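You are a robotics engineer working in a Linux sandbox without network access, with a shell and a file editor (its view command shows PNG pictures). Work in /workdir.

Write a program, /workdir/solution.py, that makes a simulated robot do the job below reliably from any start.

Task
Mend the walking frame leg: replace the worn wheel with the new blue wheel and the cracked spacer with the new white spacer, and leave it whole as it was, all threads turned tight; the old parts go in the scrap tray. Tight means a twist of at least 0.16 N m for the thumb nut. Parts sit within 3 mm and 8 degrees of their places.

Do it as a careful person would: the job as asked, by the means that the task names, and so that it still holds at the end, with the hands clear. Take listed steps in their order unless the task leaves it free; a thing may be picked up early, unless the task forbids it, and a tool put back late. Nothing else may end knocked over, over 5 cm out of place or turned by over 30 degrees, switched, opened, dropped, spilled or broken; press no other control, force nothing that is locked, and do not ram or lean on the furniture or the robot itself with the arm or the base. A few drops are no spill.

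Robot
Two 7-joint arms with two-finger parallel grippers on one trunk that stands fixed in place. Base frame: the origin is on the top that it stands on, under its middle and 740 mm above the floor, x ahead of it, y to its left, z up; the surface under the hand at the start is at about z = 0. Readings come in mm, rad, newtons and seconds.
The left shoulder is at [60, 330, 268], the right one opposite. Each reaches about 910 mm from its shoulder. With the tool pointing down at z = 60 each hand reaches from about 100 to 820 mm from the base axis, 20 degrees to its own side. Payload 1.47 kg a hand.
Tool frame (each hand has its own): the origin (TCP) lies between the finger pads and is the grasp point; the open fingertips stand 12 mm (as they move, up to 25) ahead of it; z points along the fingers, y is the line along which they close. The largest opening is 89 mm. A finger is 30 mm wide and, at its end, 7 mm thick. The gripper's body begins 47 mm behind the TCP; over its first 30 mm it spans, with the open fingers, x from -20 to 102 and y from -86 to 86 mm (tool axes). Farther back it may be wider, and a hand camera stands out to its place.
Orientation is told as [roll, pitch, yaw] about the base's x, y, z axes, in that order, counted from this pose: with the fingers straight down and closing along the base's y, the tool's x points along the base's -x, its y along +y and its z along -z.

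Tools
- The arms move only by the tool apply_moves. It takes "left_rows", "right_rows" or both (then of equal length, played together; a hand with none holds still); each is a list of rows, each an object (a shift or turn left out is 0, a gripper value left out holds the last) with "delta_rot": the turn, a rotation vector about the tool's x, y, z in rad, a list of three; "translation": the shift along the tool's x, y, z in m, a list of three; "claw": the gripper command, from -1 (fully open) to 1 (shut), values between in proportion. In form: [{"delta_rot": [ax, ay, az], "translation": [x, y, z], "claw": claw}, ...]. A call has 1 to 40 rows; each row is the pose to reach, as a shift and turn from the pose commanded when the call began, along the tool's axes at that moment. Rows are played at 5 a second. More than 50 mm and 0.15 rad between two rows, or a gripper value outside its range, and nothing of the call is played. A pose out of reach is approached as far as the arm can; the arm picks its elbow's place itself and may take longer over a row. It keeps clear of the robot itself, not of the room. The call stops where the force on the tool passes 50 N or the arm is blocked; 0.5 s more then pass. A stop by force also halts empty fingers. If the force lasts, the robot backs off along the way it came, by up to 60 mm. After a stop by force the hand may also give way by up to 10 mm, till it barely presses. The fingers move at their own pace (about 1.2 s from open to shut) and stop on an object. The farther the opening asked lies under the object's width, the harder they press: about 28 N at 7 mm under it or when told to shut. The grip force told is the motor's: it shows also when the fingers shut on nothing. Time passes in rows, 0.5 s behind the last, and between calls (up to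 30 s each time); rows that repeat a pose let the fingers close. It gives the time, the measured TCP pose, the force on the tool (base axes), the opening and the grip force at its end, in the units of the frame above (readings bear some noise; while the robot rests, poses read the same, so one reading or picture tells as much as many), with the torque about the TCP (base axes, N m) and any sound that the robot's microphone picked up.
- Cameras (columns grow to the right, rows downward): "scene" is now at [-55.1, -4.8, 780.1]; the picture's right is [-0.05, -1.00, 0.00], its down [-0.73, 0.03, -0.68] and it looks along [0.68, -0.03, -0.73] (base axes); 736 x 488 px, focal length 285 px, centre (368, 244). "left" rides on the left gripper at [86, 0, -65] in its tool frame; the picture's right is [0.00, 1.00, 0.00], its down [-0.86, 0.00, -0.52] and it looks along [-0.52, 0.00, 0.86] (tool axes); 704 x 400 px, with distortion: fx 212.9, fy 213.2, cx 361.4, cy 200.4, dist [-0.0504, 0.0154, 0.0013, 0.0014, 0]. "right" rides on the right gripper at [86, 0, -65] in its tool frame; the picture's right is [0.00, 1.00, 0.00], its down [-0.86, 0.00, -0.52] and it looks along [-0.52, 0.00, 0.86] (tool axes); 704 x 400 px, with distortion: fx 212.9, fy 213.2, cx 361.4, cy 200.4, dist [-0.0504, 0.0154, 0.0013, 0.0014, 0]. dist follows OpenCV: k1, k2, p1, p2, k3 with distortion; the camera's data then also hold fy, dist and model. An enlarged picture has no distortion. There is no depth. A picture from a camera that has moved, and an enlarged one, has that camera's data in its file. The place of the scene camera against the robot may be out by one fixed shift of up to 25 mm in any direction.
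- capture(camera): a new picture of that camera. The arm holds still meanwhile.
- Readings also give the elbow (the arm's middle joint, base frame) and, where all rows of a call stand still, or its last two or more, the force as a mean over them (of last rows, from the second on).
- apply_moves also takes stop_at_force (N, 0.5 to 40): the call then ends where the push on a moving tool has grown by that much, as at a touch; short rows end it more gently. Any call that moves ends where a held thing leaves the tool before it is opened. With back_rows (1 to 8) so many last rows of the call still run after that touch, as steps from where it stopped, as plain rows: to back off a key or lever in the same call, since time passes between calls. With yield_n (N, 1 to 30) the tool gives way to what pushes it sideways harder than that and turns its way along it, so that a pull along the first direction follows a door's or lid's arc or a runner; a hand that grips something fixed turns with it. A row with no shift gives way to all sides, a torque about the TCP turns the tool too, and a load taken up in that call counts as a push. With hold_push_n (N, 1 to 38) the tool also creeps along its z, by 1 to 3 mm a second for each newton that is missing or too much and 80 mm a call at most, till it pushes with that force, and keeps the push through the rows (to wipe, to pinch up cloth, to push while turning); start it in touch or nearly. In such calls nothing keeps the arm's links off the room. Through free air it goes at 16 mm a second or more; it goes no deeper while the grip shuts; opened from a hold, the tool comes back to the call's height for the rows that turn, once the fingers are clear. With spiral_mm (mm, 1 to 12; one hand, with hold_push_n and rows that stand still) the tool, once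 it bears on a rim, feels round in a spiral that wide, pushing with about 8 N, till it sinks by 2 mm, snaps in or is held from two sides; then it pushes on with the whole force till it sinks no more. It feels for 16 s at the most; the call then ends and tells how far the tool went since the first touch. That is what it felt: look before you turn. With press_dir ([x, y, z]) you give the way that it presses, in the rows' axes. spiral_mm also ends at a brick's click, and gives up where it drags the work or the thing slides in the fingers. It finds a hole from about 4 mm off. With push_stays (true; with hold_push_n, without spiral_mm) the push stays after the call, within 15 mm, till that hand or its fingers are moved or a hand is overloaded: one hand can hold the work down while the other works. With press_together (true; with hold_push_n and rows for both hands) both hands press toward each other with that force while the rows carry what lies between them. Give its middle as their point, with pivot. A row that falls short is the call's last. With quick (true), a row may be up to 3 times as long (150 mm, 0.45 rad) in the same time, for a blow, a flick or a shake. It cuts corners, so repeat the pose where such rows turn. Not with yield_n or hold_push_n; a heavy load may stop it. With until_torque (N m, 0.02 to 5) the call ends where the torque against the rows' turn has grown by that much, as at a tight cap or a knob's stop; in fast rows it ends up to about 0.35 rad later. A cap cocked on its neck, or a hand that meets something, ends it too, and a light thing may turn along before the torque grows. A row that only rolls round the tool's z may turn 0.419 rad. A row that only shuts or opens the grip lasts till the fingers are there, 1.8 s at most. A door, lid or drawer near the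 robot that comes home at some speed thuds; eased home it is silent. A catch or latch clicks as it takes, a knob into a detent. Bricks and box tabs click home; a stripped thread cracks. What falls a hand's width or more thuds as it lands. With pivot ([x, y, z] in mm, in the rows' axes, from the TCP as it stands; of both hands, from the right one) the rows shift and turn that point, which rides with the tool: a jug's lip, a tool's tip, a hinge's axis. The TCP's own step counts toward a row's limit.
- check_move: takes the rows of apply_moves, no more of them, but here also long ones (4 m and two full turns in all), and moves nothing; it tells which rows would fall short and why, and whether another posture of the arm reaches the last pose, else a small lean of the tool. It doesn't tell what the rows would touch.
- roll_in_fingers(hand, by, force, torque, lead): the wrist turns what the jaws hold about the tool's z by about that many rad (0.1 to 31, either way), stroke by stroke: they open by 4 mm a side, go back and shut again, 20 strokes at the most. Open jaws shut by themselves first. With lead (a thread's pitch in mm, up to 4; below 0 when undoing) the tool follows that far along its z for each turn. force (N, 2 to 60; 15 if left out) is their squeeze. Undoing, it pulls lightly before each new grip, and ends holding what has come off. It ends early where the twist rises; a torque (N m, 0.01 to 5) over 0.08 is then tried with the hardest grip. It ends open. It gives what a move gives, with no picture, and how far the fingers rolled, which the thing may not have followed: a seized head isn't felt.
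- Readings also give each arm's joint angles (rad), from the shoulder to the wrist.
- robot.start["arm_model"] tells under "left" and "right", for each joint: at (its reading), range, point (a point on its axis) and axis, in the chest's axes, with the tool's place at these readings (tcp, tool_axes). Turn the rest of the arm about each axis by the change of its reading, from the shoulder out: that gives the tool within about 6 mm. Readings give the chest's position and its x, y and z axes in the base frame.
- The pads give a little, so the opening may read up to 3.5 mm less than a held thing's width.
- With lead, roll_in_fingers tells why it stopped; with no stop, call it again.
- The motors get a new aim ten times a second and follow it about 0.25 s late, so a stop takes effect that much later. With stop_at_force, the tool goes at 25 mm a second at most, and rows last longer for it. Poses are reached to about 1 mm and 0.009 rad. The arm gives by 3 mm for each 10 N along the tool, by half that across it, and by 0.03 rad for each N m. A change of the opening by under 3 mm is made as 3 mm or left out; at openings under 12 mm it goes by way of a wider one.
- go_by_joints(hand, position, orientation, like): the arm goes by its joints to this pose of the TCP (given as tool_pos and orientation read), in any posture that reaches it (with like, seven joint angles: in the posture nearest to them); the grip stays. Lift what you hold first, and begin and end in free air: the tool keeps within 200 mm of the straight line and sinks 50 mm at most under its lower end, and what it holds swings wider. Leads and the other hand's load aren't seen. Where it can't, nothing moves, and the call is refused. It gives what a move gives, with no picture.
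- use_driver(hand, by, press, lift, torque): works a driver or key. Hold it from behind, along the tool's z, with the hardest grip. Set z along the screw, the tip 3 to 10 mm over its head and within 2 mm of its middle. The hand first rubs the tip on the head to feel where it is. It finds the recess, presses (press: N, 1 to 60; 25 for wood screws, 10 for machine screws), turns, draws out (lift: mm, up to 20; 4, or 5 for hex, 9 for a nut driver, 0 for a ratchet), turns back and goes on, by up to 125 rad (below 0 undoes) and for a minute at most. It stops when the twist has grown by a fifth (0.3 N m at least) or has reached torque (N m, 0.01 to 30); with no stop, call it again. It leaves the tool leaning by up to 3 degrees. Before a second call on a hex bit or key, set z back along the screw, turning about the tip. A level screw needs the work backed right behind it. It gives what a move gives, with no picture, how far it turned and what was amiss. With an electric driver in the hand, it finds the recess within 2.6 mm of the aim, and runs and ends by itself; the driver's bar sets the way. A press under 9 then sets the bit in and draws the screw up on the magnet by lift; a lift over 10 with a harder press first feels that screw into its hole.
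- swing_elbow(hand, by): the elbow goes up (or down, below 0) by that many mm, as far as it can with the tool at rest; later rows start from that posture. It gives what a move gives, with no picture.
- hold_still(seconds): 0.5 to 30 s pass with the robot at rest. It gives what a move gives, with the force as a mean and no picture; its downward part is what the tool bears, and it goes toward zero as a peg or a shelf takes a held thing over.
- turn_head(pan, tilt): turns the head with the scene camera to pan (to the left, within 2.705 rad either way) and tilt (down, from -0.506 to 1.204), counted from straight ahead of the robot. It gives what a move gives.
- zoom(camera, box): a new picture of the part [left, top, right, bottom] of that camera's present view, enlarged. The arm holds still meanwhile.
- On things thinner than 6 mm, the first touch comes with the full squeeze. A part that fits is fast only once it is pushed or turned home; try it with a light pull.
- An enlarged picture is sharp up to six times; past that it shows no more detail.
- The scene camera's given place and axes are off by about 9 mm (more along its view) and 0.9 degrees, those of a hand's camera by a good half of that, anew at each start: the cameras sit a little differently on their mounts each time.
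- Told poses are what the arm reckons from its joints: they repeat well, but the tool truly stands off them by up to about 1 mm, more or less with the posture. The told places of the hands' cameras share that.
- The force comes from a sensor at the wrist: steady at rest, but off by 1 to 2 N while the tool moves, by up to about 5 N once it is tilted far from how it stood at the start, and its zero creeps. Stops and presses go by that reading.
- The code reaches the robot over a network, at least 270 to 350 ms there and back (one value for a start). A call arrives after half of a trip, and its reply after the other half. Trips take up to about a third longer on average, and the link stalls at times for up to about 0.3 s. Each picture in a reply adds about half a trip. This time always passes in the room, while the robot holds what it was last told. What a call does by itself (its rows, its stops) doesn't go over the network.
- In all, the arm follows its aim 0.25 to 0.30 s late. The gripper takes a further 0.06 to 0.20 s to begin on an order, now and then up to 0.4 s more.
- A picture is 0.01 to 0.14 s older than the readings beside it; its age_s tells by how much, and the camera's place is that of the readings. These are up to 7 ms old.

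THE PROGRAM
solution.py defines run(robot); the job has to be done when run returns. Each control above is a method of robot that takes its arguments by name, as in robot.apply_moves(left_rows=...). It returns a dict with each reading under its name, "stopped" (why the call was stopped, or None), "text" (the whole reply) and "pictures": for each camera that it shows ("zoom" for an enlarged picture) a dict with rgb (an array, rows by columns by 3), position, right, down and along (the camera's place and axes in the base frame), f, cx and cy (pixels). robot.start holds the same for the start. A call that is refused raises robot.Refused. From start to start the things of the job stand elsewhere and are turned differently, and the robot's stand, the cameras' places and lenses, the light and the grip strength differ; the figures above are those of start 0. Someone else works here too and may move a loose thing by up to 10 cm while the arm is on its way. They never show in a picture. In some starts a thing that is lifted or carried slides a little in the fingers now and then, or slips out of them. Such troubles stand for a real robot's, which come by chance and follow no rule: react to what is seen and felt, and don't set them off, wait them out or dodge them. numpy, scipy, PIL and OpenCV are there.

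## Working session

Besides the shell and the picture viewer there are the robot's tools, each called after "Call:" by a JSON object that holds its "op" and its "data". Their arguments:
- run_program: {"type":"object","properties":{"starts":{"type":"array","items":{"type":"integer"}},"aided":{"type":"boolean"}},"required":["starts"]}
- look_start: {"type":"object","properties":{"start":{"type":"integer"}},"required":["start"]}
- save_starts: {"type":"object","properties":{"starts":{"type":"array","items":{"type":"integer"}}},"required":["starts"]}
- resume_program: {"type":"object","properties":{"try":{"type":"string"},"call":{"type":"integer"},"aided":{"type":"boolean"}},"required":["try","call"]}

Start 0 reads:
time: 0.0
left_tool_pos: [381.8, 87.2, 422.8]
left_orientation: [0.0, 0.0, 0.0]
left_ft_force: [0.0, 0.0, 0.2]
left_moment: [-0.01, -0.01, 0.0]
left_finger_gap: 88.8
left_grip_force: 0.0
left_joint angles: [0.757, -0.206, -0.094, 1.698, -0.019, 1.649, -2.477]
left_elbow: [57.0, 340.0, 566.0]
right_tool_pos: [365.2, -282.8, 366.8]
right_orientation: [0.0, 0.0, 0.004]
right_ft_force: [0.1, -0.1, 0.0]
right_moment: [0.01, 0.01, 0.0]
right_finger_gap: 88.8
right_grip_force: 0.0
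right_joint angles: [1.3, -0.848, -0.674, 2.119, -0.494, 1.728, -2.414]
right_elbow: [39.9, -524.1, 492.9]
chest position: [0.0, 0.0, 268.0]
chest axes: [[1.0, -0.0002, 0.0], [0.0002, 1.0, 0.0], [0.0, 0.0, 1.0]]
head pan, tilt: [-0.047, 0.826]
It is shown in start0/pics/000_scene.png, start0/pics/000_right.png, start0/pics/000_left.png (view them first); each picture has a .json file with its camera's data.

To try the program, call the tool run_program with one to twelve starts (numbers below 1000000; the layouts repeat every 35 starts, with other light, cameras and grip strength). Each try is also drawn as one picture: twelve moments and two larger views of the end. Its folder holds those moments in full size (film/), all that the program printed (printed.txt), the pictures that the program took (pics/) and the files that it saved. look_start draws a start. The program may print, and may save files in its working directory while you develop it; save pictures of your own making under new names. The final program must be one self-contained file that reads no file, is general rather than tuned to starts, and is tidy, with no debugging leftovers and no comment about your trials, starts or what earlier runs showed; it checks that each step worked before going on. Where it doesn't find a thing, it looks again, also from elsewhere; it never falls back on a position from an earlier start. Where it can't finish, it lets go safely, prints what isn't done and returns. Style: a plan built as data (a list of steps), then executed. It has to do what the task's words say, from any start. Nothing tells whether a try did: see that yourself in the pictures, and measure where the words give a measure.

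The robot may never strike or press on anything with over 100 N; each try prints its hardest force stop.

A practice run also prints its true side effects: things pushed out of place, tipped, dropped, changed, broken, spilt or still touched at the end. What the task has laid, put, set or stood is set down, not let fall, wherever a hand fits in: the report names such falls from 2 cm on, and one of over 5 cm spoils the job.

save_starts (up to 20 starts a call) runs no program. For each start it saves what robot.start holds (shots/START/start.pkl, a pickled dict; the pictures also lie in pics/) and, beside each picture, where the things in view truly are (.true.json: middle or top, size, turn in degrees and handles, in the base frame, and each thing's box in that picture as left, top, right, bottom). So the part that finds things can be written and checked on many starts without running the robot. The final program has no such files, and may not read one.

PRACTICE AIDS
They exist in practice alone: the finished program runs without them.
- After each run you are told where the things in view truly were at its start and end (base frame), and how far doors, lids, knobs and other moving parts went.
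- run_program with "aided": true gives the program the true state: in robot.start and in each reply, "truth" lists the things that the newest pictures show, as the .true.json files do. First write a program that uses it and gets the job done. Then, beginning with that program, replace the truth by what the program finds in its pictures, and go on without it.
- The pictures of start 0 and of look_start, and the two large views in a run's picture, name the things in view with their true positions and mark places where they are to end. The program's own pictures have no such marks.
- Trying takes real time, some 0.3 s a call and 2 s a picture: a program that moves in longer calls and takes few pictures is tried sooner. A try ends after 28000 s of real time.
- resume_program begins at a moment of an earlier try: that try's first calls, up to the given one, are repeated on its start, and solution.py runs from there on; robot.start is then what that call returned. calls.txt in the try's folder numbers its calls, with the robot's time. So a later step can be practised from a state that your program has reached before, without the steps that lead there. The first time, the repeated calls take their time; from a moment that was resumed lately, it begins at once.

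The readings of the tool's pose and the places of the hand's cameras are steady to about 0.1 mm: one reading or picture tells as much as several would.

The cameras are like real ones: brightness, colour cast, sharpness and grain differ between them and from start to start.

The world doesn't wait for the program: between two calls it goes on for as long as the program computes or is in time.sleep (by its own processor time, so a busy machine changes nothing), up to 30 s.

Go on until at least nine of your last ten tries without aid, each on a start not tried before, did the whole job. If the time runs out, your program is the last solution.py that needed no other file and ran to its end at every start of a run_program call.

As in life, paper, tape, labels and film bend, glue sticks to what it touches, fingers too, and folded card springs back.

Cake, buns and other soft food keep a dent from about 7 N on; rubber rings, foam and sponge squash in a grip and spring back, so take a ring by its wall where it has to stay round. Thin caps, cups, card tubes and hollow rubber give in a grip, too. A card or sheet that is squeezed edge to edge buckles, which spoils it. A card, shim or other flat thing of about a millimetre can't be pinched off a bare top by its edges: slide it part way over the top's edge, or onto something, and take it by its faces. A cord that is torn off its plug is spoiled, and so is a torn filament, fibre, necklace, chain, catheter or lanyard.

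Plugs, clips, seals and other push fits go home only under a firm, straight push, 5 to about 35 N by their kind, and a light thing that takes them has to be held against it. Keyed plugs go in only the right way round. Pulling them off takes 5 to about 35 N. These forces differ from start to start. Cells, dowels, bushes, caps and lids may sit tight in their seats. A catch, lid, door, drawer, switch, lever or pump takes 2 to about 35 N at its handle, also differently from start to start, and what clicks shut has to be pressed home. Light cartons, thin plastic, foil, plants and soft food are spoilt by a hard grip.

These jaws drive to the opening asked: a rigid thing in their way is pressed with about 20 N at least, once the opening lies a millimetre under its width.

```bash
cd /workdir; ls -laR . | head -50; cat start0/pics/*.json; nproc; python3 -V
```

```text
.:
total 16
drwxr-xr-x  4 agent agent 4096 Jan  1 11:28 .
drwxr-xr-x 22 root  root  4096 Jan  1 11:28 ..
drwxr-xr-x  2 agent agent 4096 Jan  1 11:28 pics
drwxr-xr-x  3 agent agent 4096 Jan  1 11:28 start0

./pics:
total 8
drwxr-xr-x 2 agent agent 4096 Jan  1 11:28 .
drwxr-xr-x 4 agent agent 4096 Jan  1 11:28 ..

./start0:
total 12
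drwxr-xr-x 3 agent agent 4096 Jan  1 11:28 .
drwxr-xr-x 4 agent agent 4096 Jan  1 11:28 ..
drwxr-xr-x 2 agent agent 4096 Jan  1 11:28 pics

./start0/pics:
total 1268
drwxr-xr-x 2 agent agent   4096 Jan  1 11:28 .
drwxr-xr-x 3 agent agent   4096 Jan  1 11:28 ..
-rw-r--r-- 1 agent agent    271 Jan  1  1970 000_left.json
-rw-r--r-- 1 agent agent 357076 Jan  1  1970 000_left.png
-rw-r--r-- 1 agent agent    268 Jan  1  1970 000_right.json
-rw-r--r-- 1 agent agent 411917 Jan  1  1970 000_right.png
-rw-r--r-- 1 agent agent    195 Jan  1  1970 000_scene.json
-rw-r--r-- 1 agent agent 502411 Jan  1  1970 000_scene.png
{"position": [296.0, 87.0, 487.4], "right": [0.0006, 1.0, -0.0001], "down": [0.8565, -0.0004, 0.5162], "along": [0.5162, -0.0003, -0.8565], "f": 212.9, "cx": 361.4, "cy": 200.4, "fy": 213.2, "dist": [-0.0504, 0.0154, 0.0013, 0.0014, 0], "model": "radial", "age_s": 0.085}{"position": [279.3, -282.6, 431.5], "right": [-0.003, 1.0, -0.0], "down": [0.8564, 0.0026, 0.5163], "along": [0.5163, 0.0015, -0.8564], "f": 212.9, "cx": 361.4, "cy": 200.4, "fy": 213.2, "dist": [-0.0504, 0.0154, 0.0013, 0.0014, 0], "model": "radial", "age_s": 0.091}{"position": [-55.1, -4.8, 780.1], "right": [-0.0466, -0.9989, 0.0], "down": [-0.7339, 0.0343, -0.6784], "along": [0.6776, -0.0316, -0.7347], "f": 285.1, "cx": 368.0, "cy": 244.0, "age_s": 0.093}2
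Python 3.13.15
```

View /workdir/start0/pics/000_scene.png

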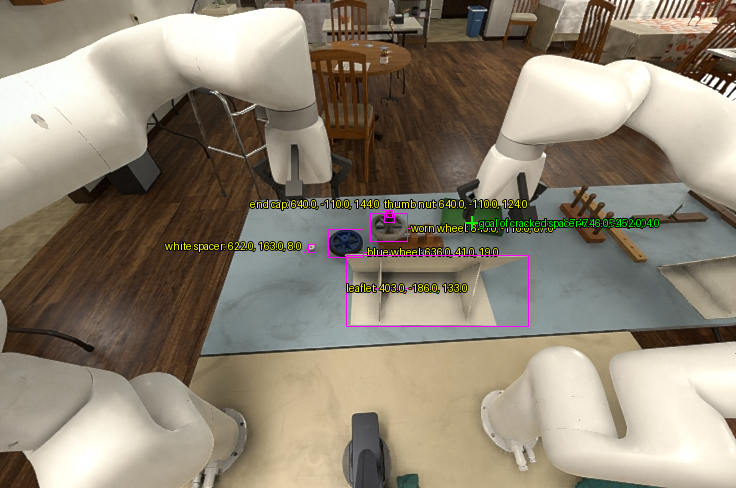

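View /workdir/start0/pics/000_right.png

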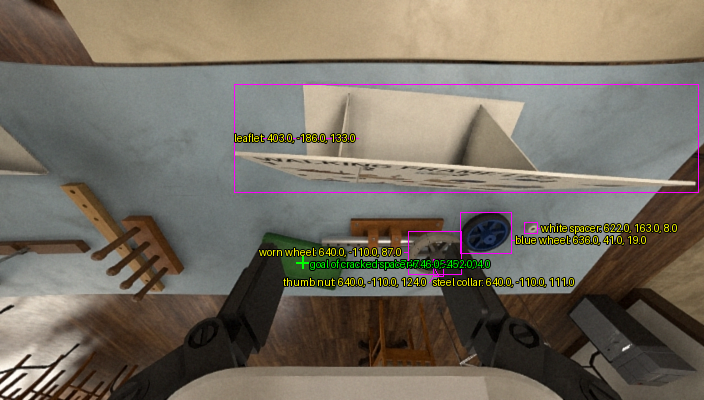

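View /workdir/start0/pics/000_left.png

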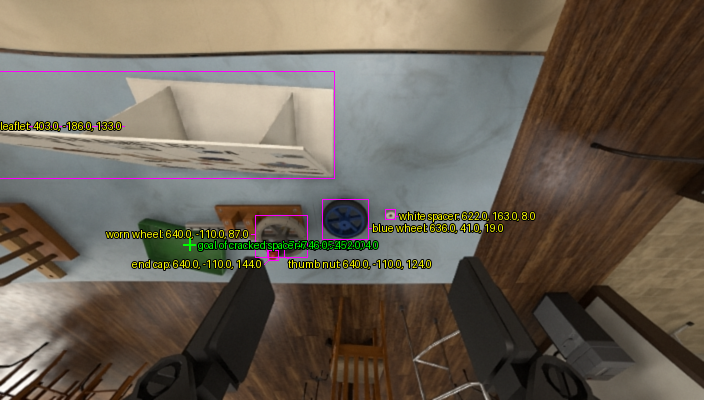

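Call:
{"op": "save_starts", "data": {"starts": [0,1,2,3,4,5,6,7,8,9,10,11,12,13,14,15,16,17,18,19]}}

```text
shots/0: start.pkl, pics/000_scene.true.json, pics/000_right.true.json, pics/000_left.true.json
shots/1: start.pkl, pics/000_scene.true.json, pics/000_right.true.json, pics/000_left.true.json
shots/2: start.pkl, pics/000_scene.true.json, pics/000_right.true.json, pics/000_left.true.json
shots/3: start.pkl, pics/000_scene.true.json, pics/000_right.true.json, pics/000_left.true.json
shots/4: start.pkl, pics/000_scene.true.json, pics/000_right.true.json, pics/000_left.true.json
shots/5: start.pkl, pics/000_scene.true.json, pics/000_right.true.json, pics/000_left.true.json
shots/6: start.pkl, pics/000_scene.true.json, pics/000_right.true.json, pics/000_left.true.json
shots/7: start.pkl, pics/000_scene.true.json, pics/000_right.true.json, pics/000_left.true.json
shots/8: start.pkl, pics/000_scene.true.json, pics/000_right.true.json, pics/000_left.true.json
shots/9: start.pkl, pics/000_scene.true.json, pics/000_right.true.json, pics/000_left.true.json
shots/10: start.pkl, pics/000_scene.true.json, pics/000_right.true.json, pics/000_left.true.json
shots/11: start.pkl, pics/000_scene.true.json, pics/000_right.true.json, pics/000_left.true.json
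shots/12: start.pkl, pics/000_scene.true.json, pics/000_right.true.json, pics/000_left.true.json
shots/13: start.pkl, pics/000_scene.true.json, pics/000_right.true.json, pics/000_left.true.json
shots/14: start.pkl, pics/000_scene.true.json, pics/000_right.true.json, pics/000_left.true.json
shots/15: start.pkl, pics/000_scene.true.json, pics/000_right.true.json, pics/000_left.true.json
shots/16: start.pkl, pics/000_scene.true.json, pics/000_right.true.json, pics/000_left.true.json
shots/17: start.pkl, pics/000_scene.true.json, pics/000_right.true.json, pics/000_left.true.json
shots/18: start.pkl, pics/000_scene.true.json, pics/000_right.true.json, pics/000_left.true.json
shots/19: start.pkl, pics/000_scene.true.json, pics/000_right.true.json, pics/000_left.true.json
```

Call:
{"op": "look_start", "data": {"start": 1}}

```text
time: 0.0
left_tool_pos: [380.5, 92.4, 389.6]
left_orientation: [0.002, -0.002, 0.0]
left_ft_force: [0.0, 0.0, 0.0]
left_moment: [0.0, 0.0, 0.0]
left_finger_gap: 89.0
left_grip_force: 0.1
left_joint angles: [0.784, -0.25, -0.12, 1.836, -0.031, 1.553, -2.475]
left_elbow: [49.0, 350.1, 565.1]
right_tool_pos: [319.5, -225.8, 435.0]
right_orientation: [0.002, -0.001, 0.002]
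right_ft_force: [0.3, 0.0, 0.1]
right_moment: [-0.01, 0.04, 0.0]
right_finger_gap: 89.0
right_grip_force: 0.1
right_joint angles: [1.131, -0.684, -0.415, 1.955, -0.265, 1.815, -2.409]
right_elbow: [15.9, -472.9, 525.9]
chest position: [-0.1, -0.0, 267.9]
chest axes: [[1.0, 0.0, 0.0], [0.0, 1.0, 0.0], [0.0, 0.0, 1.0]]
head pan, tilt: [-0.239, 0.815]
pictures: runs/002_start1/pics/000_scene.png, runs/002_start1/pics/000_right.png, runs/002_start1/pics/000_left.png
```

```bash
cd /workdir; cat shots/0/pics/000_scene.true.json; echo; cat shots/0/pics/000_right.true.json; echo; python3 -c "
import pickle
s=pickle.load(open('shots/0/start.pkl','rb'))
for k,v in s.items():
    if k=='pictures': print({c:list(p) for c,p in v.items()})
    else: print(k,v)
"
```

```text
{"time_s": 0.0, "things": [{"name": "white spacer", "centre": [622.0, 163.0, 8.0], "size": [24.0, 24.0, 16.0], "yaw": -119.0, "tilt": 0, "foot_top_z": [0.0, 16.0], "box": [308, 244, 315, 252]}, {"name": "blue wheel", "centre": [636.0, 41.0, 19.0], "size": [125.0, 125.0, 38.0], "yaw": 41.0, "tilt": 0, "foot_top_z": [0.0, 38.0], "box": [328, 229, 363, 257]}, {"name": "steel collar", "centre": [640.0, -110.0, 111.0], "size": [24.0, 24.0, 9.0], "yaw": 90.0, "tilt": 0, "foot_top_z": [106.0, 115.0]}, {"name": "thumb nut", "centre": [640.0, -110.0, 124.0], "size": [32.0, 32.0, 16.0], "yaw": 90.0, "tilt": 0, "foot_top_z": [116.0, 132.0], "box": [384, 213, 394, 222]}, {"name": "end cap", "centre": [640.0, -110.0, 144.0], "size": [18.0, 18.0, 18.0], "yaw": 90.0, "tilt": 0, "foot_top_z": [135.0, 153.0], "box": [386, 210, 392, 217]}, {"name": "worn wheel", "centre": [640.0, -110.0, 87.0], "size": [125.0, 125.0, 38.0], "yaw": 90.0, "tilt": 0, "foot_top_z": [68.0, 106.0], "box": [370, 213, 407, 241]}, {"name": "scrap tray", "top":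 [746.0, -452.0, 4.0], "size": [224.0, 154.0], "yaw": 73.0}, {"name": "leaflet", "centre": [403.0, -186.0, 133.0], "size": [420.0, 193.0, 265.0], "yaw": 86.0, "tilt": 0, "foot_top_z": [0.0, 265.0], "box": [346, 255, 528, 326]}]}
{"time_s": 0.0, "things": [{"name": "white spacer", "centre": [622.0, 163.0, 8.0], "size": [24.0, 24.0, 16.0], "yaw": -119.0, "tilt": 0, "foot_top_z": [0.0, 16.0], "box": [524, 222, 537, 233]}, {"name": "blue wheel", "centre": [636.0, 41.0, 19.0], "size": [125.0, 125.0, 38.0], "yaw": 41.0, "tilt": 0, "foot_top_z": [0.0, 38.0], "box": [460, 212, 511, 253]}, {"name": "steel collar", "centre": [640.0, -110.0, 111.0], "size": [24.0, 24.0, 9.0], "yaw": 90.0, "tilt": 0, "foot_top_z": [106.0, 115.0], "box": [433, 259, 444, 264]}, {"name": "thumb nut", "centre": [640.0, -110.0, 124.0], "size": [32.0, 32.0, 16.0], "yaw": 90.0, "tilt": 0, "foot_top_z": [116.0, 132.0], "box": [433, 260, 443, 276]}, {"name": "end cap", "centre": [640.0, -110.0, 144.0], "size": [18.0, 18.0, 18.0], "yaw": 90.0, "tilt": 0, "foot_top_z": [135.0, 153.0]}, {"name": "worn wheel", "centre": [640.0, -110.0, 87.0], "size": [125.0, 125.0, 38.0], "yaw": 90.0, "tilt": 0, "foot_top_z": [68.0, 106.0], "box": [408, 231, 461, 274]}, {"name": "scrap tray", "top": [746.0, -452.0, 4.0], "size": [224.0, 154.0], "yaw": 73.0}, {"name": "leaflet", "centre": [403.0, -186.0, 133.0], "size": [420.0, 193.0, 265.0], "yaw": 86.0, "tilt": 0, "foot_top_z": [0.0, 265.0], "box": [234, 84, 698, 192]}]}
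stopped None
text time: 0.0
left_tool_pos: [381.8, 87.2, 422.8]
left_orientation: [0.0, 0.0, 0.0]
left_ft_force: [0.0, 0.0, 0.2]
left_moment: [-0.01, -0.01, 0.0]
left_finger_gap: 88.8
left_grip_force: 0.0
left_joint angles: [0.757, -0.206, -0.094, 1.698, -0.019, 1.649, -2.477]
left_elbow: [57.0, 340.0, 566.0]
right_tool_pos: [365.2, -282.8, 366.8]
right_orientation: [0.0, 0.0, 0.004]
right_ft_force: [0.1, -0.1, 0.0]
right_moment: [0.01, 0.01, 0.0]
right_finger_gap: 88.8
right_grip_force: 0.0
right_joint angles: [1.3, -0.848, -0.674, 2.119, -0.494, 1.728, -2.414]
right_elbow: [39.9, -524.1, 492.9]
chest position: [0.0, 0.0, 268.0]
chest axes: [[1.0, -0.0002, 0.0], [0.0002, 1.0, 0.0], [0.0, 0.0, 1.0]]
head pan, tilt: [-0.047, 0.826]
time 0.0
left_tool_pos [381.8, 87.2, 422.8]
left_orientation [0.0, 0.0, 0.0]
left_ft_force [0.0, 0.0, 0.2]
left_moment [-0.01, -0.01, 0.0]
left_finger_gap 88.8
left_grip_force 0.0
left_joint angles [0.757, -0.206, -0.094, 1.698, -0.019, 1.649, -2.477]
left_elbow [57.0, 340.0, 566.0]
right_tool_pos [365.2, -282.8, 366.8]
right_orientation [0.0, 0.0, 0.004]
right_ft_force [0.1, -0.1, 0.0]
right_moment [0.01, 0.01, 0.0]
right_finger_gap 88.8
right_grip_force 0.0
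right_joint angles [1.3, -0.848, -0.674, 2.119, -0.494, 1.728, -2.414]
right_elbow [39.9, -524.1, 492.9]
chest position [0.0, 0.0, 268.0]
chest axes [[1.0, -0.0002, 0.0], [0.0002, 1.0, 0.0], [0.0, 0.0, 1.0]]
head pan, tilt [-0.047, 0.826]
{'scene': ['position', 'right', 'down', 'along', 'f', 'cx', 'cy', 'age_s', 'rgb'], 'right': ['position', 'right', 'down', 'along', 'f', 'cx', 'cy', 'fy', 'dist', 'model', 'age_s', 'rgb'], 'left': ['position', 'right', 'down', 'along', 'f', 'cx', 'cy', 'fy', 'dist', 'model', 'age_s', 'rgb']}
arm_model {'left': {'at': [0.75817, -0.20612, -0.09407, 1.69733, -0.0192, 1.64969, -2.47749], 'range': [[-3.05433, 3.05433], [-2.02458, 2.05949], [-3.05433, 3.05433], [-0.05236, 3.15905], [-3.05433, 3.05433], [-1.65806, 3.10669], [-3.05433, 3.05433]], 'point': [[60.0, 330.0, 0.0], [60.0, 330.0, 0.0], [16.5, 371.2, 286.8], [57.0, 339.6, 297.5], [321.9, 134.0, 401.7], [321.9, 134.0, 401.7], [381.7, 87.2, 304.7]], 'axis': [[0.0, 0.0, -1.0], [0.6876, 0.7261, 0.0], [0.1486, -0.1407, -0.9788], [0.6177, 0.7861, -0.0192], [-0.7848, 0.6148, -0.0786], [0.6167, 0.7872, 0.0], [0.0002, -0.0001, 1.0]], 'slides': [False, False, False, False, False, False, False], 'tcp': [381.7, 87.2, 154.9], 'tool_axes': [[-1.0, 0.0004, 0.0002], [0.0004, 1.0, 0.0001], [-0.0002, 0.0001, -1.0]]}, 'right': {'at': [1.29992, -0.84858, -0.67387, 2.11813, -0.49393, 1.72805, -2.41466], 'range': [[-3.05433, 3.05433], [-2.02458, 2.05949], [-3.05433, 3.05433], [-0.05236, 3.15905], [-3.05433, 3.05433], [-1.65806, 3.10669], [-3.05433, 3.05433]], 'point': [[60.0, -330.0, 0.0], [60.0, -330.0, 0.0], [1.2, -541.8, 193.7], [40.0, -524.5, 224.5], [308.6, -333.4, 345.6], [308.6, -333.4, 345.6], [365.2, -282.7, 248.6]], 'axis': [[0.0, 0.0, 1.0], [-0.9635, 0.2676, 0.0], [-0.2008, -0.723, 0.661], [-0.6426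, 0.6065, 0.4682], [0.7359, 0.6587, 0.1567], [-0.6669, 0.7451, -0.0001], [0.0002, 0.0, -1.0]], 'slides': [False, False, False, False, False, False, False], 'tcp': [365.2, -282.7, 98.8], 'tool_axes': [[-1.0, -0.0031, -0.0002], [-0.0031, 1.0, 0.0], [0.0002, 0.0, -1.0]]}}
```

Call:
{"op": "save_starts", "data": {"starts": [20,21,22,23,24,25,26,27,28,29,30,31,32,33,34]}}

```text
shots/20: start.pkl, pics/000_scene.true.json, pics/000_right.true.json, pics/000_left.true.json
shots/21: start.pkl, pics/000_scene.true.json, pics/000_right.true.json, pics/000_left.true.json
shots/22: start.pkl, pics/000_scene.true.json, pics/000_right.true.json, pics/000_left.true.json
shots/23: start.pkl, pics/000_scene.true.json, pics/000_right.true.json, pics/000_left.true.json
shots/24: start.pkl, pics/000_scene.true.json, pics/000_right.true.json, pics/000_left.true.json
shots/25: start.pkl, pics/000_scene.true.json, pics/000_right.true.json, pics/000_left.true.json
shots/26: start.pkl, pics/000_scene.true.json, pics/000_right.true.json, pics/000_left.true.json
shots/27: start.pkl, pics/000_scene.true.json, pics/000_right.true.json, pics/000_left.true.json
start 28: the simulator could not run this start; take another
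shots/29: start.pkl, pics/000_scene.true.json, pics/000_right.true.json, pics/000_left.true.json
shots/30: start.pkl, pics/000_scene.true.json, pics/000_right.true.json, pics/000_left.true.json
shots/31: start.pkl, pics/000_scene.true.json, pics/000_right.true.json, pics/000_left.true.json
shots/32: start.pkl, pics/000_scene.true.json, pics/000_right.true.json, pics/000_left.true.json
shots/33: start.pkl, pics/000_scene.true.json, pics/000_right.true.json, pics/000_left.true.json
shots/34: start.pkl, pics/000_scene.true.json, pics/000_right.true.json, pics/000_left.true.json
```

View /workdir/runs/002_start1/pics/000_scene.png

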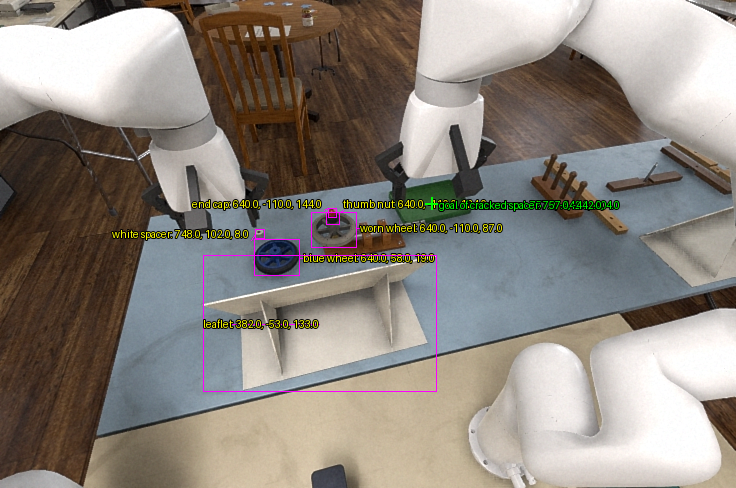

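```bash
cd /workdir; cat > tab.py <<'E'
import json,glob,os,pickle
for s in range(35):
    if not os.path.exists(f'shots/{s}/start.pkl'): continue
    T={}
    for c in ['scene','left','right']:
        for t in json.load(open(f'shots/{s}/pics/000_{c}.true.json'))['things']: T[t['name']]=t
    st=pickle.load(open(f'shots/{s}/start.pkl','rb'))
    print(s, ' | '.join(f"{n[:9]} {[int(x) for x in t.get('centre',t.get('top'))]} {t['yaw']:.0f}" for n,t in sorted(T.items()) if n in('white spacer','blue wheel','worn wheel','scrap tray','leaflet')), [int(x) for x in st['left_tool_pos']],[int(x) for x in st['right_tool_pos']])
    print('     ', ' | '.join(f"{n} {t.get('foot_top_z')} {t['size'][0]}" for n,t in sorted(T.items()) if n not in('scrap tray',)))
E
python3 tab.py
```

```text
0 blue whee [636, 41, 19] 41 | leaflet [403, -186, 133] 86 | scrap tra [746, -452, 4] 73 | white spa [622, 163, 8] -119 | worn whee [640, -110, 87] 90 [381, 87, 422] [365, -282, 366]
      blue wheel [0.0, 38.0] 125.0 | end cap [135.0, 153.0] 18.0 | leaflet [0.0, 265.0] 420.0 | steel collar [106.0, 115.0] 24.0 | thumb nut [116.0, 132.0] 32.0 | white spacer [0.0, 16.0] 24.0 | worn wheel [68.0, 106.0] 125.0
1 blue whee [640, 58, 19] -175 | leaflet [382, -53, 133] 91 | scrap tra [757, -442, 4] 94 | white spa [748, 102, 8] 166 | worn whee [640, -110, 87] 90 [380, 92, 389] [319, -225, 435]
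      blue wheel [0.0, 38.0] 125.0 | cracked spacer [52.0, 68.0] 24.0 | end cap [135.0, 153.0] 18.0 | leaflet [0.0, 265.0] 420.0 | thumb nut [116.0, 132.0] 32.0 | white spacer [0.0, 16.0] 24.0 | worn wheel [68.0, 106.0] 125.0
2 blue whee [683, 122, 19] -55 | leaflet [323, 16, 133] 91 | scrap tra [632, -351, 4] 91 | white spa [457, -31, 8] 10 | worn whee [540, -10, 87] 90 [378, 99, 436] [351, -169, 408]
      blue wheel [0.0, 38.0] 125.0 | end cap [135.0, 153.0] 18.0 | leaflet [0.0, 265.0] 420.0 | thumb nut [116.0, 132.0] 32.0 | white spacer [0.0, 16.0] 24.0 | worn wheel [68.0, 106.0] 125.0
3 blue whee [541, 373, 19] -34 | leaflet [310, 33, 133] 99 | scrap tra [691, -76, 4] 86 | white spa [567, 215, 8] -99 | worn whee [540, 90, 87] 90 [342, 188, 348] [383, -77, 383]
      blue wheel [0.0, 38.0] 125.0 | cracked spacer [52.0, 68.0] 24.0 | end cap [135.0, 153.0] 18.0 | leaflet [0.0, 265.0] 420.0 | thumb nut [116.0, 132.0] 32.0 | white spacer [0.0, 16.0] 24.0 | worn wheel [68.0, 106.0] 125.0
4 blue whee [573, 255, 19] -34 | leaflet [290, 2, 133] 91 | scrap tra [687, -218, 4] 81 | white spa [534, 67, 8] -107 | worn whee [540, -10, 87] 90 [369, 130, 371] [347, -179, 435]
      blue wheel [0.0, 38.0] 125.0 | end cap [135.0, 153.0] 18.0 | leaflet [0.0, 265.0] 420.0 | thumb nut [116.0, 132.0] 32.0 | white spacer [0.0, 16.0] 24.0 | worn wheel [68.0, 106.0] 125.0
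5 blue whee [793, -190, 19] -1 | leaflet [414, -114, 133] 93 | scrap tra [771, -432, 4] 60 | white spa [578, 56, 8] -39 | worn whee [640, -110, 87] 90 [488, 79, 367] [343, -310, 335]
      blue wheel [0.0, 38.0] 125.0 | cracked spacer [52.0, 68.0] 24.0 | end cap [135.0, 153.0] 18.0 | leaflet [0.0, 265.0] 420.0 | thumb nut [116.0, 132.0] 32.0 | white spacer [0.0, 16.0] 24.0 | worn wheel [68.0, 106.0] 125.0
6 blue whee [482, 254, 19] 139 | leaflet [414, 13, 123] 22 | scrap tra [708, -286, 4] 89 [350, 177, 435] [362, -148, 436]
      blue wheel [0.0, 38.0] 125.0 | leaflet [-39.0, 284.0] 420.0
7 blue whee [630, 179, 19] -111 | leaflet [384, -55, 133] 98 | scrap tra [723, -351, 4] 67 | white spa [829, 96, 8] 41 | worn whee [590, -60, 87] 90 [370, 127, 429] [336, -200, 426]
      blue wheel [0.0, 38.0] 125.0 | end cap [135.0, 153.0] 18.0 | leaflet [0.0, 265.0] 420.0 | thumb nut [116.0, 132.0] 32.0 | white spacer [0.0, 16.0] 24.0 | worn wheel [68.0, 106.0] 125.0
8 blue whee [639, 225, 19] 93 | leaflet [355, -66, 133] 96 | scrap tra [675, -337, 4] 62 | white spa [583, 99, 8] 71 | worn whee [590, -10, 87] 90 [368, 131, 417] [349, -177, 329]
      blue wheel [0.0, 38.0] 125.0 | cracked spacer [52.0, 68.0] 24.0 | end cap [135.0, 153.0] 18.0 | leaflet [0.0, 265.0] 420.0 | steel collar [106.0, 115.0] 24.0 | thumb nut [116.0, 132.0] 32.0 | white spacer [0.0, 16.0] 24.0 | worn wheel [68.0, 106.0] 125.0
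9 blue whee [625, 322, 19] 22 | scrap tra [759, -141, 4] 94 | white spa [801, 188, 8] -138 | worn whee [590, 90, 87] 90 [326, 216, 391] [370, -124, 363]
      blue wheel [0.0, 38.0] 125.0 | cracked spacer [52.0, 68.0] 24.0 | end cap [135.0, 153.0] 18.0 | steel collar [106.0, 115.0] 24.0 | thumb nut [116.0, 132.0] 32.0 | white spacer [0.0, 16.0] 24.0 | worn wheel [68.0, 106.0] 125.0
10 blue whee [579, 164, 19] -79 | leaflet [325, -6, 133] 90 | scrap tra [692, -365, 4] 69 | white spa [816, -38, 8] -176 | worn whee [590, -10, 87] 90 [376, 105, 372] [352, -168, 410]
      blue wheel [0.0, 38.0] 125.0 | end cap [135.0, 153.0] 18.0 | leaflet [0.0, 265.0] 420.0 | thumb nut [116.0, 132.0] 32.0 | white spacer [0.0, 16.0] 24.0 | worn wheel [68.0, 106.0] 125.0
11 blue whee [498, 145, 19] -122 | leaflet [279, -49, 133] 89 | scrap tra [691, -234, 4] 95 | white spa [742, 214, 8] 35 | worn whee [540, -10, 87] 90 [357, 160, 386] [346, -181, 435]
      blue wheel [0.0, 38.0] 125.0 | end cap [135.0, 153.0] 18.0 | leaflet [0.0, 265.0] 420.0 | thumb nut [116.0, 132.0] 32.0 | white spacer [0.0, 16.0] 24.0 | worn wheel [68.0, 106.0] 125.0
12 blue whee [549, 238, 19] -132 | leaflet [294, 31, 133] 95 | scrap tra [676, -257, 4] 65 | white spa [741, 66, 8] 115 | worn whee [540, 90, 87] 90 [413, 208, 370] [364, -144, 372]
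      blue wheel [0.0, 38.0] 125.0 | cracked spacer [52.0, 68.0] 24.0 | end cap [135.0, 153.0] 18.0 | leaflet [0.0, 265.0] 420.0 | steel collar [106.0, 115.0] 24.0 | thumb nut [116.0, 132.0] 32.0 | white spacer [0.0, 16.0] 24.0 | worn wheel [68.0, 106.0] 125.0
13 blue whee [774, 304, 19] -99 | leaflet [412, 141, 133] 85 | scrap tra [765, -146, 4] 68 | white spa [665, 302, 8] -55 | worn whee [640, 190, 87] 90 [297, 255, 415] [382, -82, 369]
      blue wheel [0.0, 38.0] 125.0 | end cap [135.0, 153.0] 18.0 | leaflet [0.0, 265.0] 420.0 | steel collar [106.0, 115.0] 24.0 | thumb nut [116.0, 132.0] 32.0 | white spacer [0.0, 16.0] 24.0 | worn wheel [68.0, 106.0] 125.0
14 blue whee [531, 147, 19] -159 | leaflet [281, -139, 133] 90 | scrap tra [621, -413, 4] 76 | white spa [663, 110, 8] -111 | worn whee [540, -60, 87] 90 [368, 133, 387] [333, -204, 419]
      blue wheel [0.0, 38.0] 125.0 | cracked spacer [52.0, 68.0] 24.0 | end cap [135.0, 153.0] 18.0 | leaflet [0.0, 265.0] 420.0 | thumb nut [116.0, 132.0] 32.0 | white spacer [0.0, 16.0] 24.0 | worn wheel [68.0, 106.0] 125.0
15 blue whee [711, 192, 19] 85 | leaflet [496, -191, 101] -166 | scrap tra [643, -472, 4] 126 | white spa [500, 57, 8] -21 [373, 119, 426] [309, -239, 396]
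      blue wheel [0.0, 38.0] 125.0 | leaflet [0.0, 202.0] 420.0 | white spacer [0.0, 16.0] 24.0
16 blue whee [634, 217, 19] 146 | leaflet [381, -89, 133] 96 | scrap tra [690, -399, 13] 64 | white spa [687, 71, 8] 137 | worn whee [590, -60, 87] 90 [375, 112, 396] [431, -276, 344]
      blue wheel [0.0, 38.0] 125.0 | cracked spacer [52.0, 68.0] 24.0 | end cap [135.0, 153.0] 18.0 | leaflet [0.0, 265.0] 420.0 | steel collar [106.0, 115.0] 24.0 | thumb nut [116.0, 132.0] 32.0 | white spacer [0.0, 16.0] 24.0 | worn wheel [68.0, 106.0] 125.0
17 blue whee [545, 146, 19] 42 | leaflet [316, -7, 133] 92 | scrap tra [657, -413, 4] 59 | white spa [631, -4, 8] -56 | worn whee [540, -60, 87] 90 [380, 92, 430] [319, -227, 370]
      blue wheel [0.0, 38.0] 125.0 | cracked spacer [52.0, 68.0] 24.0 | end cap [135.0, 153.0] 18.0 | leaflet [0.0, 265.0] 420.0 | steel collar [106.0, 115.0] 24.0 | thumb nut [116.0, 132.0] 32.0 | white spacer [0.0, 16.0] 24.0 | worn wheel [68.0, 106.0] 125.0
18 blue whee [597, 172, 19] 8 | leaflet [273, 14, 133] 90 | scrap tra [581, -397, 4] 104 | white spa [713, 85, 8] 82 | worn whee [540, -10, 87] 90 [377, 104, 396] [335, -202, 351]
      blue wheel [0.0, 38.0] 125.0 | cracked spacer [52.0, 68.0] 24.0 | end cap [135.0, 153.0] 18.0 | leaflet [0.0, 265.0] 420.0 | steel collar [106.0, 115.0] 24.0 | thumb nut [116.0, 132.0] 32.0 | white spacer [0.0, 16.0] 24.0 | worn wheel [68.0, 106.0] 125.0
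19 blue whee [627, 142, 19] -90 | leaflet [326, 8, 133] 91 | scrap tra [693, -372, 4] 76 | white spa [497, -36, 8] -148 | worn whee [590, -10, 87] 90 [381, 86, 408] [337, -197, 388]
      blue wheel [0.0, 38.0] 125.0 | cracked spacer [52.0, 68.0] 24.0 | end cap [135.0, 153.0] 18.0 | leaflet [0.0, 265.0] 420.0 | steel collar [106.0, 115.0] 24.0 | thumb nut [116.0, 132.0] 32.0 | white spacer [0.0, 16.0] 24.0 | worn wheel [68.0, 106.0] 125.0
20 blue whee [506, 80, 19] -103 | leaflet [321, -10, 133] 90 | scrap tra [706, -340, 4] 73 | white spa [542, 208, 8] 33 | worn whee [590, -10, 87] 90 [369, 131, 361] [360, -151, 406]
      blue wheel [0.0, 38.0] 125.0 | cracked spacer [52.0, 68.0] 24.0 | end cap [135.0, 153.0] 18.0 | leaflet [0.0, 265.0] 420.0 | steel collar [106.0, 115.0] 24.0 | thumb nut [116.0, 132.0] 32.0 | white spacer [0.0, 16.0] 24.0 | worn wheel [68.0, 106.0] 125.0
21 blue whee [794, -15, 19] 57 | leaflet [402, -137, 133] 95 | scrap tra [741, -411, 4] 61 | white spa [615, -32, 8] 142 | worn whee [640, -110, 87] 90 [378, 98, 404] [338, -197, 341]
      blue wheel [0.0, 38.0] 125.0 | end cap [135.0, 153.0] 18.0 | leaflet [0.0, 265.0] 420.0 | steel collar [106.0, 115.0] 24.0 | thumb nut [116.0, 132.0] 32.0 | white spacer [0.0, 16.0] 24.0 | worn wheel [68.0, 106.0] 125.0
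22 blue whee [735, 136, 19] -4 | leaflet [384, -14, 133] 96 | scrap tra [689, -326, 4] 70 | white spa [558, 111, 8] -117 | worn whee [590, 40, 87] 90 [363, 146, 396] [365, -141, 409]
      blue wheel [0.0, 38.0] 125.0 | end cap [135.0, 153.0] 18.0 | leaflet [0.0, 265.0] 420.0 | thumb nut [116.0, 132.0] 32.0 | white spacer [0.0, 16.0] 24.0 | worn wheel [68.0, 106.0] 125.0
23 blue whee [493, 401, 19] 32 | leaflet [281, 0, 133] 91 | scrap tra [674, -257, 4] 112 | white spa [631, 425, 8] -55 | worn whee [540, 90, 87] 90 [290, 658, 342] [380, -92, 414]
      blue wheel [0.0, 38.0] 125.0 | end cap [135.0, 153.0] 18.0 | leaflet [0.0, 265.0] 420.0 | steel collar [106.0, 115.0] 24.0 | thumb nut [116.0, 132.0] 32.0 | white spacer [0.0, 16.0] 24.0 | worn wheel [68.0, 106.0] 125.0
24 blue whee [730, 252, 19] -69 | leaflet [377, 34, 133] 78 | scrap tra [712, -314, 4] 112 | white spa [701, -13, 8] 96 | worn whee [590, 40, 87] 90 [356, 162, 372] [371, -123, 389]
      blue wheel [0.0, 38.0] 125.0 | end cap [135.0, 153.0] 18.0 | leaflet [0.0, 265.0] 420.0 | thumb nut [116.0, 132.0] 32.0 | white spacer [0.0, 16.0] 24.0 | worn wheel [68.0, 106.0] 125.0
25 blue whee [570, 232, 19] 43 | leaflet [321, 40, 133] 90 | scrap tra [754, -285, 4] 92 | white spa [513, 360, 8] 121 | worn whee [590, 40, 87] 90 [348, 179, 410] [327, -330, 357]
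      blue wheel [0.0, 38.0] 125.0 | end cap [135.0, 153.0] 18.0 | leaflet [0.0, 265.0] 420.0 | steel collar [106.0, 115.0] 24.0 | thumb nut [116.0, 132.0] 32.0 | white spacer [0.0, 16.0] 24.0 | worn wheel [68.0, 106.0] 125.0
26 blue whee [723, 196, 19] 83 | leaflet [329, -20, 133] 90 | scrap tra [718, -397, 4] 86 | white spa [468, 46, 8] -44 | worn whee [590, -60, 87] 90 [369, 128, 340] [346, -182, 372]
      blue wheel [0.0, 38.0] 125.0 | cracked spacer [52.0, 68.0] 24.0 | end cap [135.0, 153.0] 18.0 | leaflet [0.0, 265.0] 420.0 | thumb nut [116.0, 132.0] 32.0 | white spacer [0.0, 16.0] 24.0 | worn wheel [68.0, 106.0] 125.0
27 blue whee [420, 364, 19] 20 | leaflet [387, 32, 133] 86 | scrap tra [705, -219, 4] 121 | white spa [722, 67, 8] -17 | worn whee [590, 140, 87] 90 [339, 195, 391] [380, -93, 329]
      blue wheel [0.0, 38.0] 125.0 | cracked spacer [52.0, 68.0] 24.0 | end cap [135.0, 153.0] 18.0 | leaflet [0.0, 265.0] 420.0 | steel collar [106.0, 115.0] 24.0 | thumb nut [116.0, 132.0] 32.0 | white spacer [0.0, 16.0] 24.0 | worn wheel [68.0, 106.0] 125.0
29 blue whee [673, 272, 19] 135 | leaflet [358, 20, 133] 76 | scrap tra [695, -179, 4] 85 | white spa [676, 129, 8] -158 | worn whee [540, 90, 87] 90 [358, 156, 385] [369, -128, 424]
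      blue wheel [0.0, 38.0] 125.0 | end cap [135.0, 153.0] 18.0 | leaflet [0.0, 265.0] 420.0 | thumb nut [116.0, 132.0] 32.0 | white spacer [0.0, 16.0] 24.0 | worn wheel [68.0, 106.0] 125.0
30 blue whee [658, 303, 19] -99 | leaflet [301, 1, 133] 94 | scrap tra [648, -267, 4] 111 | worn whee [540, 90, 87] 90 [346, 183, 340] [379, -95, 387]
      blue wheel [0.0, 38.0] 125.0 | cracked spacer [52.0, 68.0] 24.0 | end cap [135.0, 153.0] 18.0 | leaflet [0.0, 265.0] 420.0 | thumb nut [116.0, 132.0] 32.0 | worn wheel [68.0, 106.0] 125.0
31 blue whee [561, 148, 19] -105 | leaflet [312, -17, 133] 88 | scrap tra [677, -324, 13] 73 | white spa [702, 41, 8] 28 | worn whee [540, -110, 87] 90 [382, 84, 332] [390, -248, 330]
      blue wheel [0.0, 38.0] 125.0 | cracked spacer [52.0, 68.0] 24.0 | end cap [135.0, 153.0] 18.0 | leaflet [0.0, 265.0] 420.0 | steel collar [106.0, 115.0] 24.0 | thumb nut [116.0, 132.0] 32.0 | white spacer [0.0, 16.0] 24.0 | worn wheel [68.0, 106.0] 125.0
32 blue whee [472, 333, 19] -177 | leaflet [325, -1, 133] 96 | scrap tra [657, -325, 4] 81 | white spa [586, 288, 8] -58 | worn whee [540, 40, 87] 90 [406, 222, 339] [365, -143, 375]
      blue wheel [0.0, 38.0] 125.0 | cracked spacer [52.0, 68.0] 24.0 | end cap [135.0, 153.0] 18.0 | leaflet [0.0, 265.0] 420.0 | steel collar [106.0, 115.0] 24.0 | thumb nut [116.0, 132.0] 32.0 | white spacer [0.0, 16.0] 24.0 | worn wheel [68.0, 106.0] 125.0
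33 blue whee [363, 245, 19] -80 | leaflet [288, -157, 133] 90 | scrap tra [621, -432, 4] 86 | white spa [665, -16, 8] 145 | worn whee [540, -60, 87] 90 [376, 106, 428] [324, -219, 368]
      blue wheel [0.0, 38.0] 125.0 | cracked spacer [52.0, 68.0] 24.0 | end cap [135.0, 153.0] 18.0 | leaflet [0.0, 265.0] 420.0 | steel collar [106.0, 115.0] 24.0 | thumb nut [116.0, 132.0] 32.0 | white spacer [0.0, 16.0] 24.0 | worn wheel [68.0, 106.0] 125.0
34 blue whee [564, 384, 19] -7 | leaflet [371, 35, 133] 80 | scrap tra [730, -249, 4] 93 | white spa [689, 247, 8] -138 | worn whee [590, 90, 87] 90 [339, 195, 430] [384, -74, 333]
      blue wheel [0.0, 38.0] 125.0 | cracked spacer [52.0, 68.0] 24.0 | end cap [135.0, 153.0] 18.0 | leaflet [0.0, 265.0] 420.0 | thumb nut [116.0, 132.0] 32.0 | white spacer [0.0, 16.0] 24.0 | worn wheel [68.0, 106.0] 125.0
```

```bash
cd /workdir; python3 -c "
import pickle,numpy as np
from PIL import Image
ims=[]
for s in [2,3,4,5,6,7,8,9,10,11,12,13]:
    st=pickle.load(open(f'shots/{s}/start.pkl','rb'))
    ims.append(st['pictures']['scene']['rgb'][100:420,80:680])
im=np.vstack([np.hstack(ims[i:i+3]) for i in range(0,12,3)])
Image.fromarray(im).save('m.png')
"
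```

```text
(no output)
```

View /workdir/m.png

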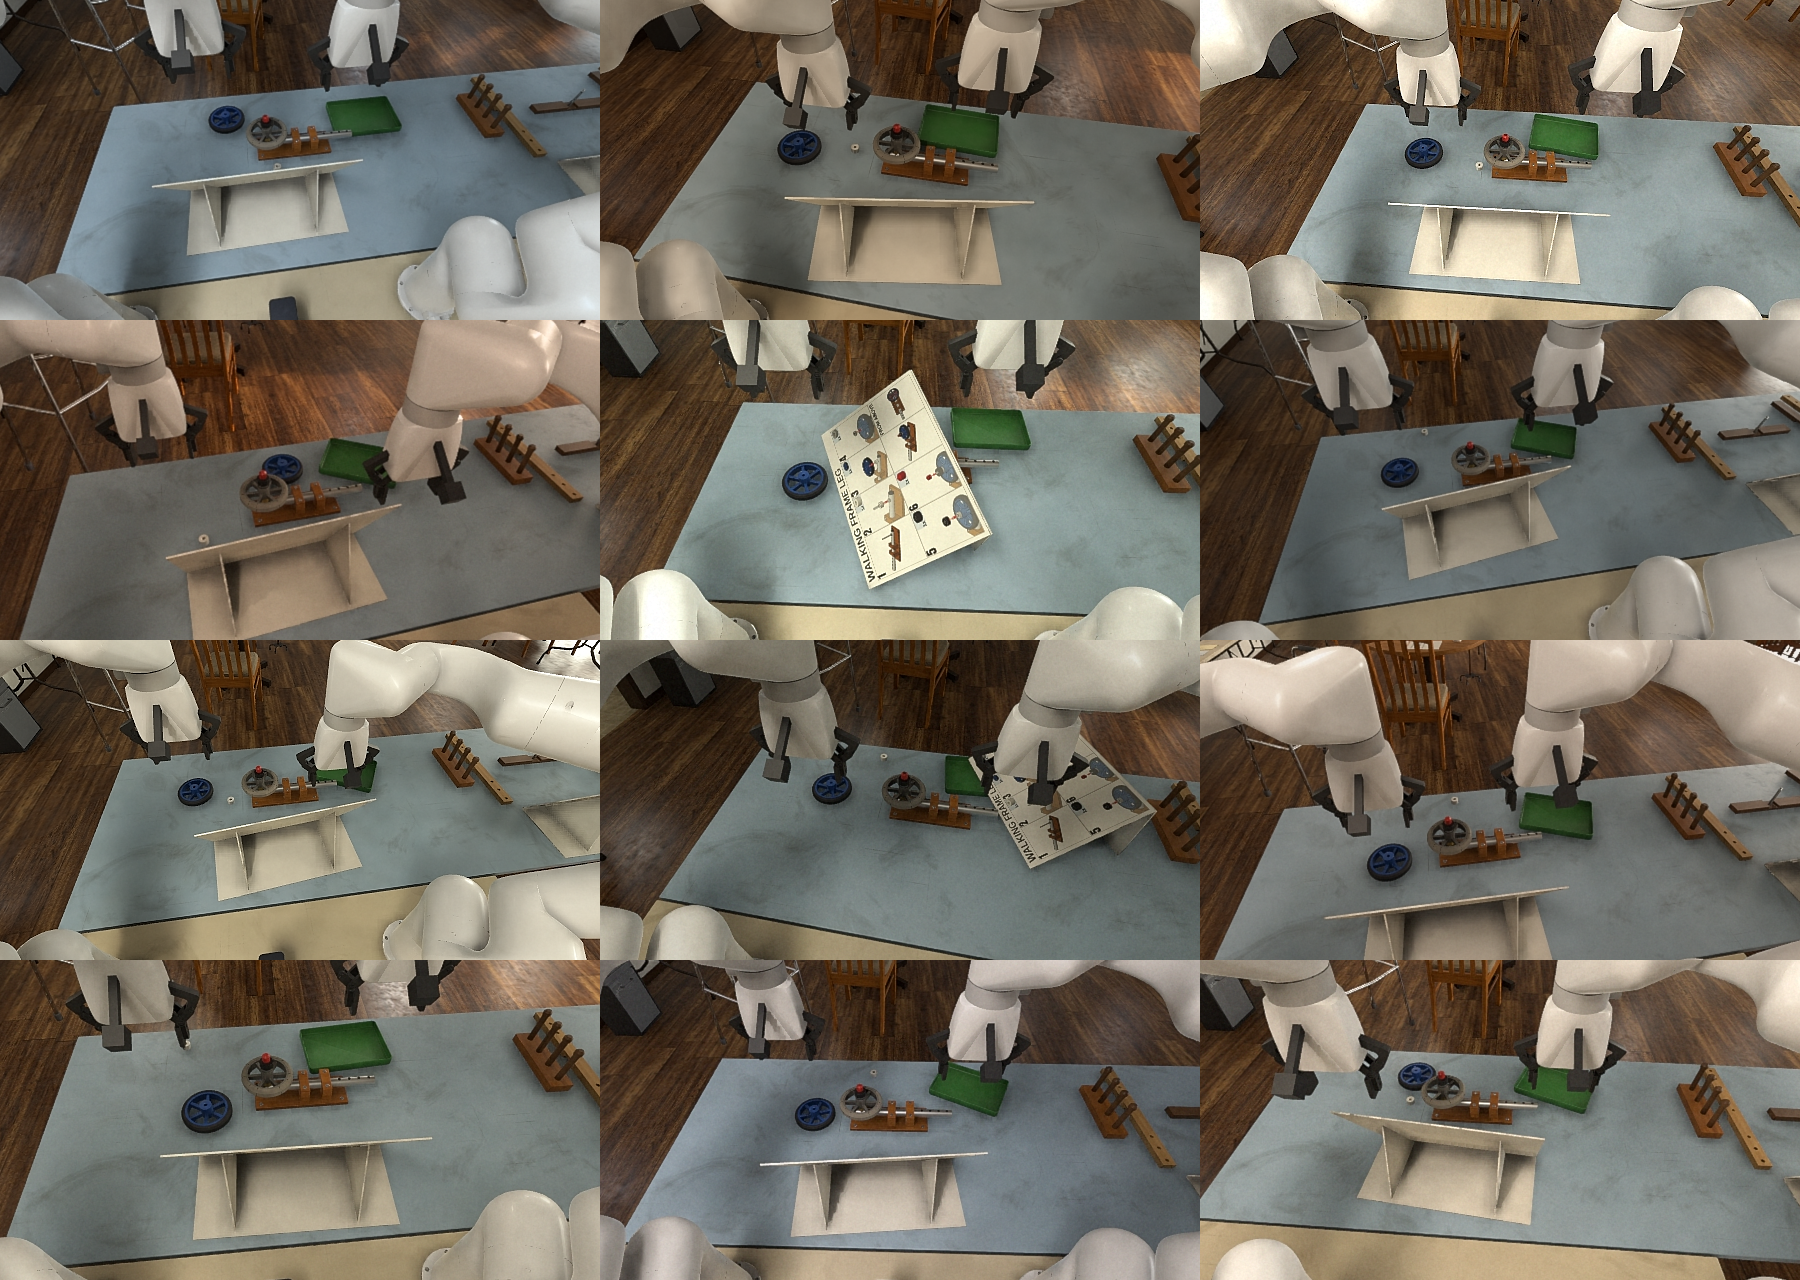

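```bash
cd /workdir; python3 -c "
import pickle,numpy as np
from PIL import Image
ims=[]
for s in [14,15,16,17,18,19,20,21,22,23,24,25]:
    st=pickle.load(open(f'shots/{s}/start.pkl','rb'))
    ims.append(st['pictures']['scene']['rgb'][100:420,80:680])
im=np.vstack([np.hstack(ims[i:i+3]) for i in range(0,12,3)])
Image.fromarray(im).save('m.png')
ims=[]
for s in [26,27,29,30,31,32,33,34,0]:
    st=pickle.load(open(f'shots/{s}/start.pkl','rb'))
    ims.append(st['pictures']['scene']['rgb'][100:420,80:680])
im=np.vstack([np.hstack(ims[i:i+3]) for i in range(0,9,3)])
Image.fromarray(im).save('m2.png')
ims=[]
for s in [6,9,15]:
    st=pickle.load(open(f'shots/{s}/start.pkl','rb'))
    ims.append(np.hstack([st['pictures'][c]['rgb'] for c in ('left','right')]))
Image.fromarray(np.vstack(ims)).save('m3.png')
"; for s in 6 9 15; do cat shots/$s/pics/*.true.json | grep -o '{"name": "leaflet[^}]*}' | head -1; done
```

```text
{"name": "leaflet", "centre": [414.0, 13.0, 123.0], "size": [420.0, 193.0, 265.0], "yaw": 22.0, "tilt": 99, "foot_top_z": [-39.0, 284.0], "box": [84, 35, 377, 290]}
{"name": "leaflet", "centre": [496.0, -191.0, 101.0], "size": [420.0, 193.0, 265.0], "yaw": -166.0, "tilt": 88, "foot_top_z": [0.0, 202.0], "box": [113, 46, 319, 280]}
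```

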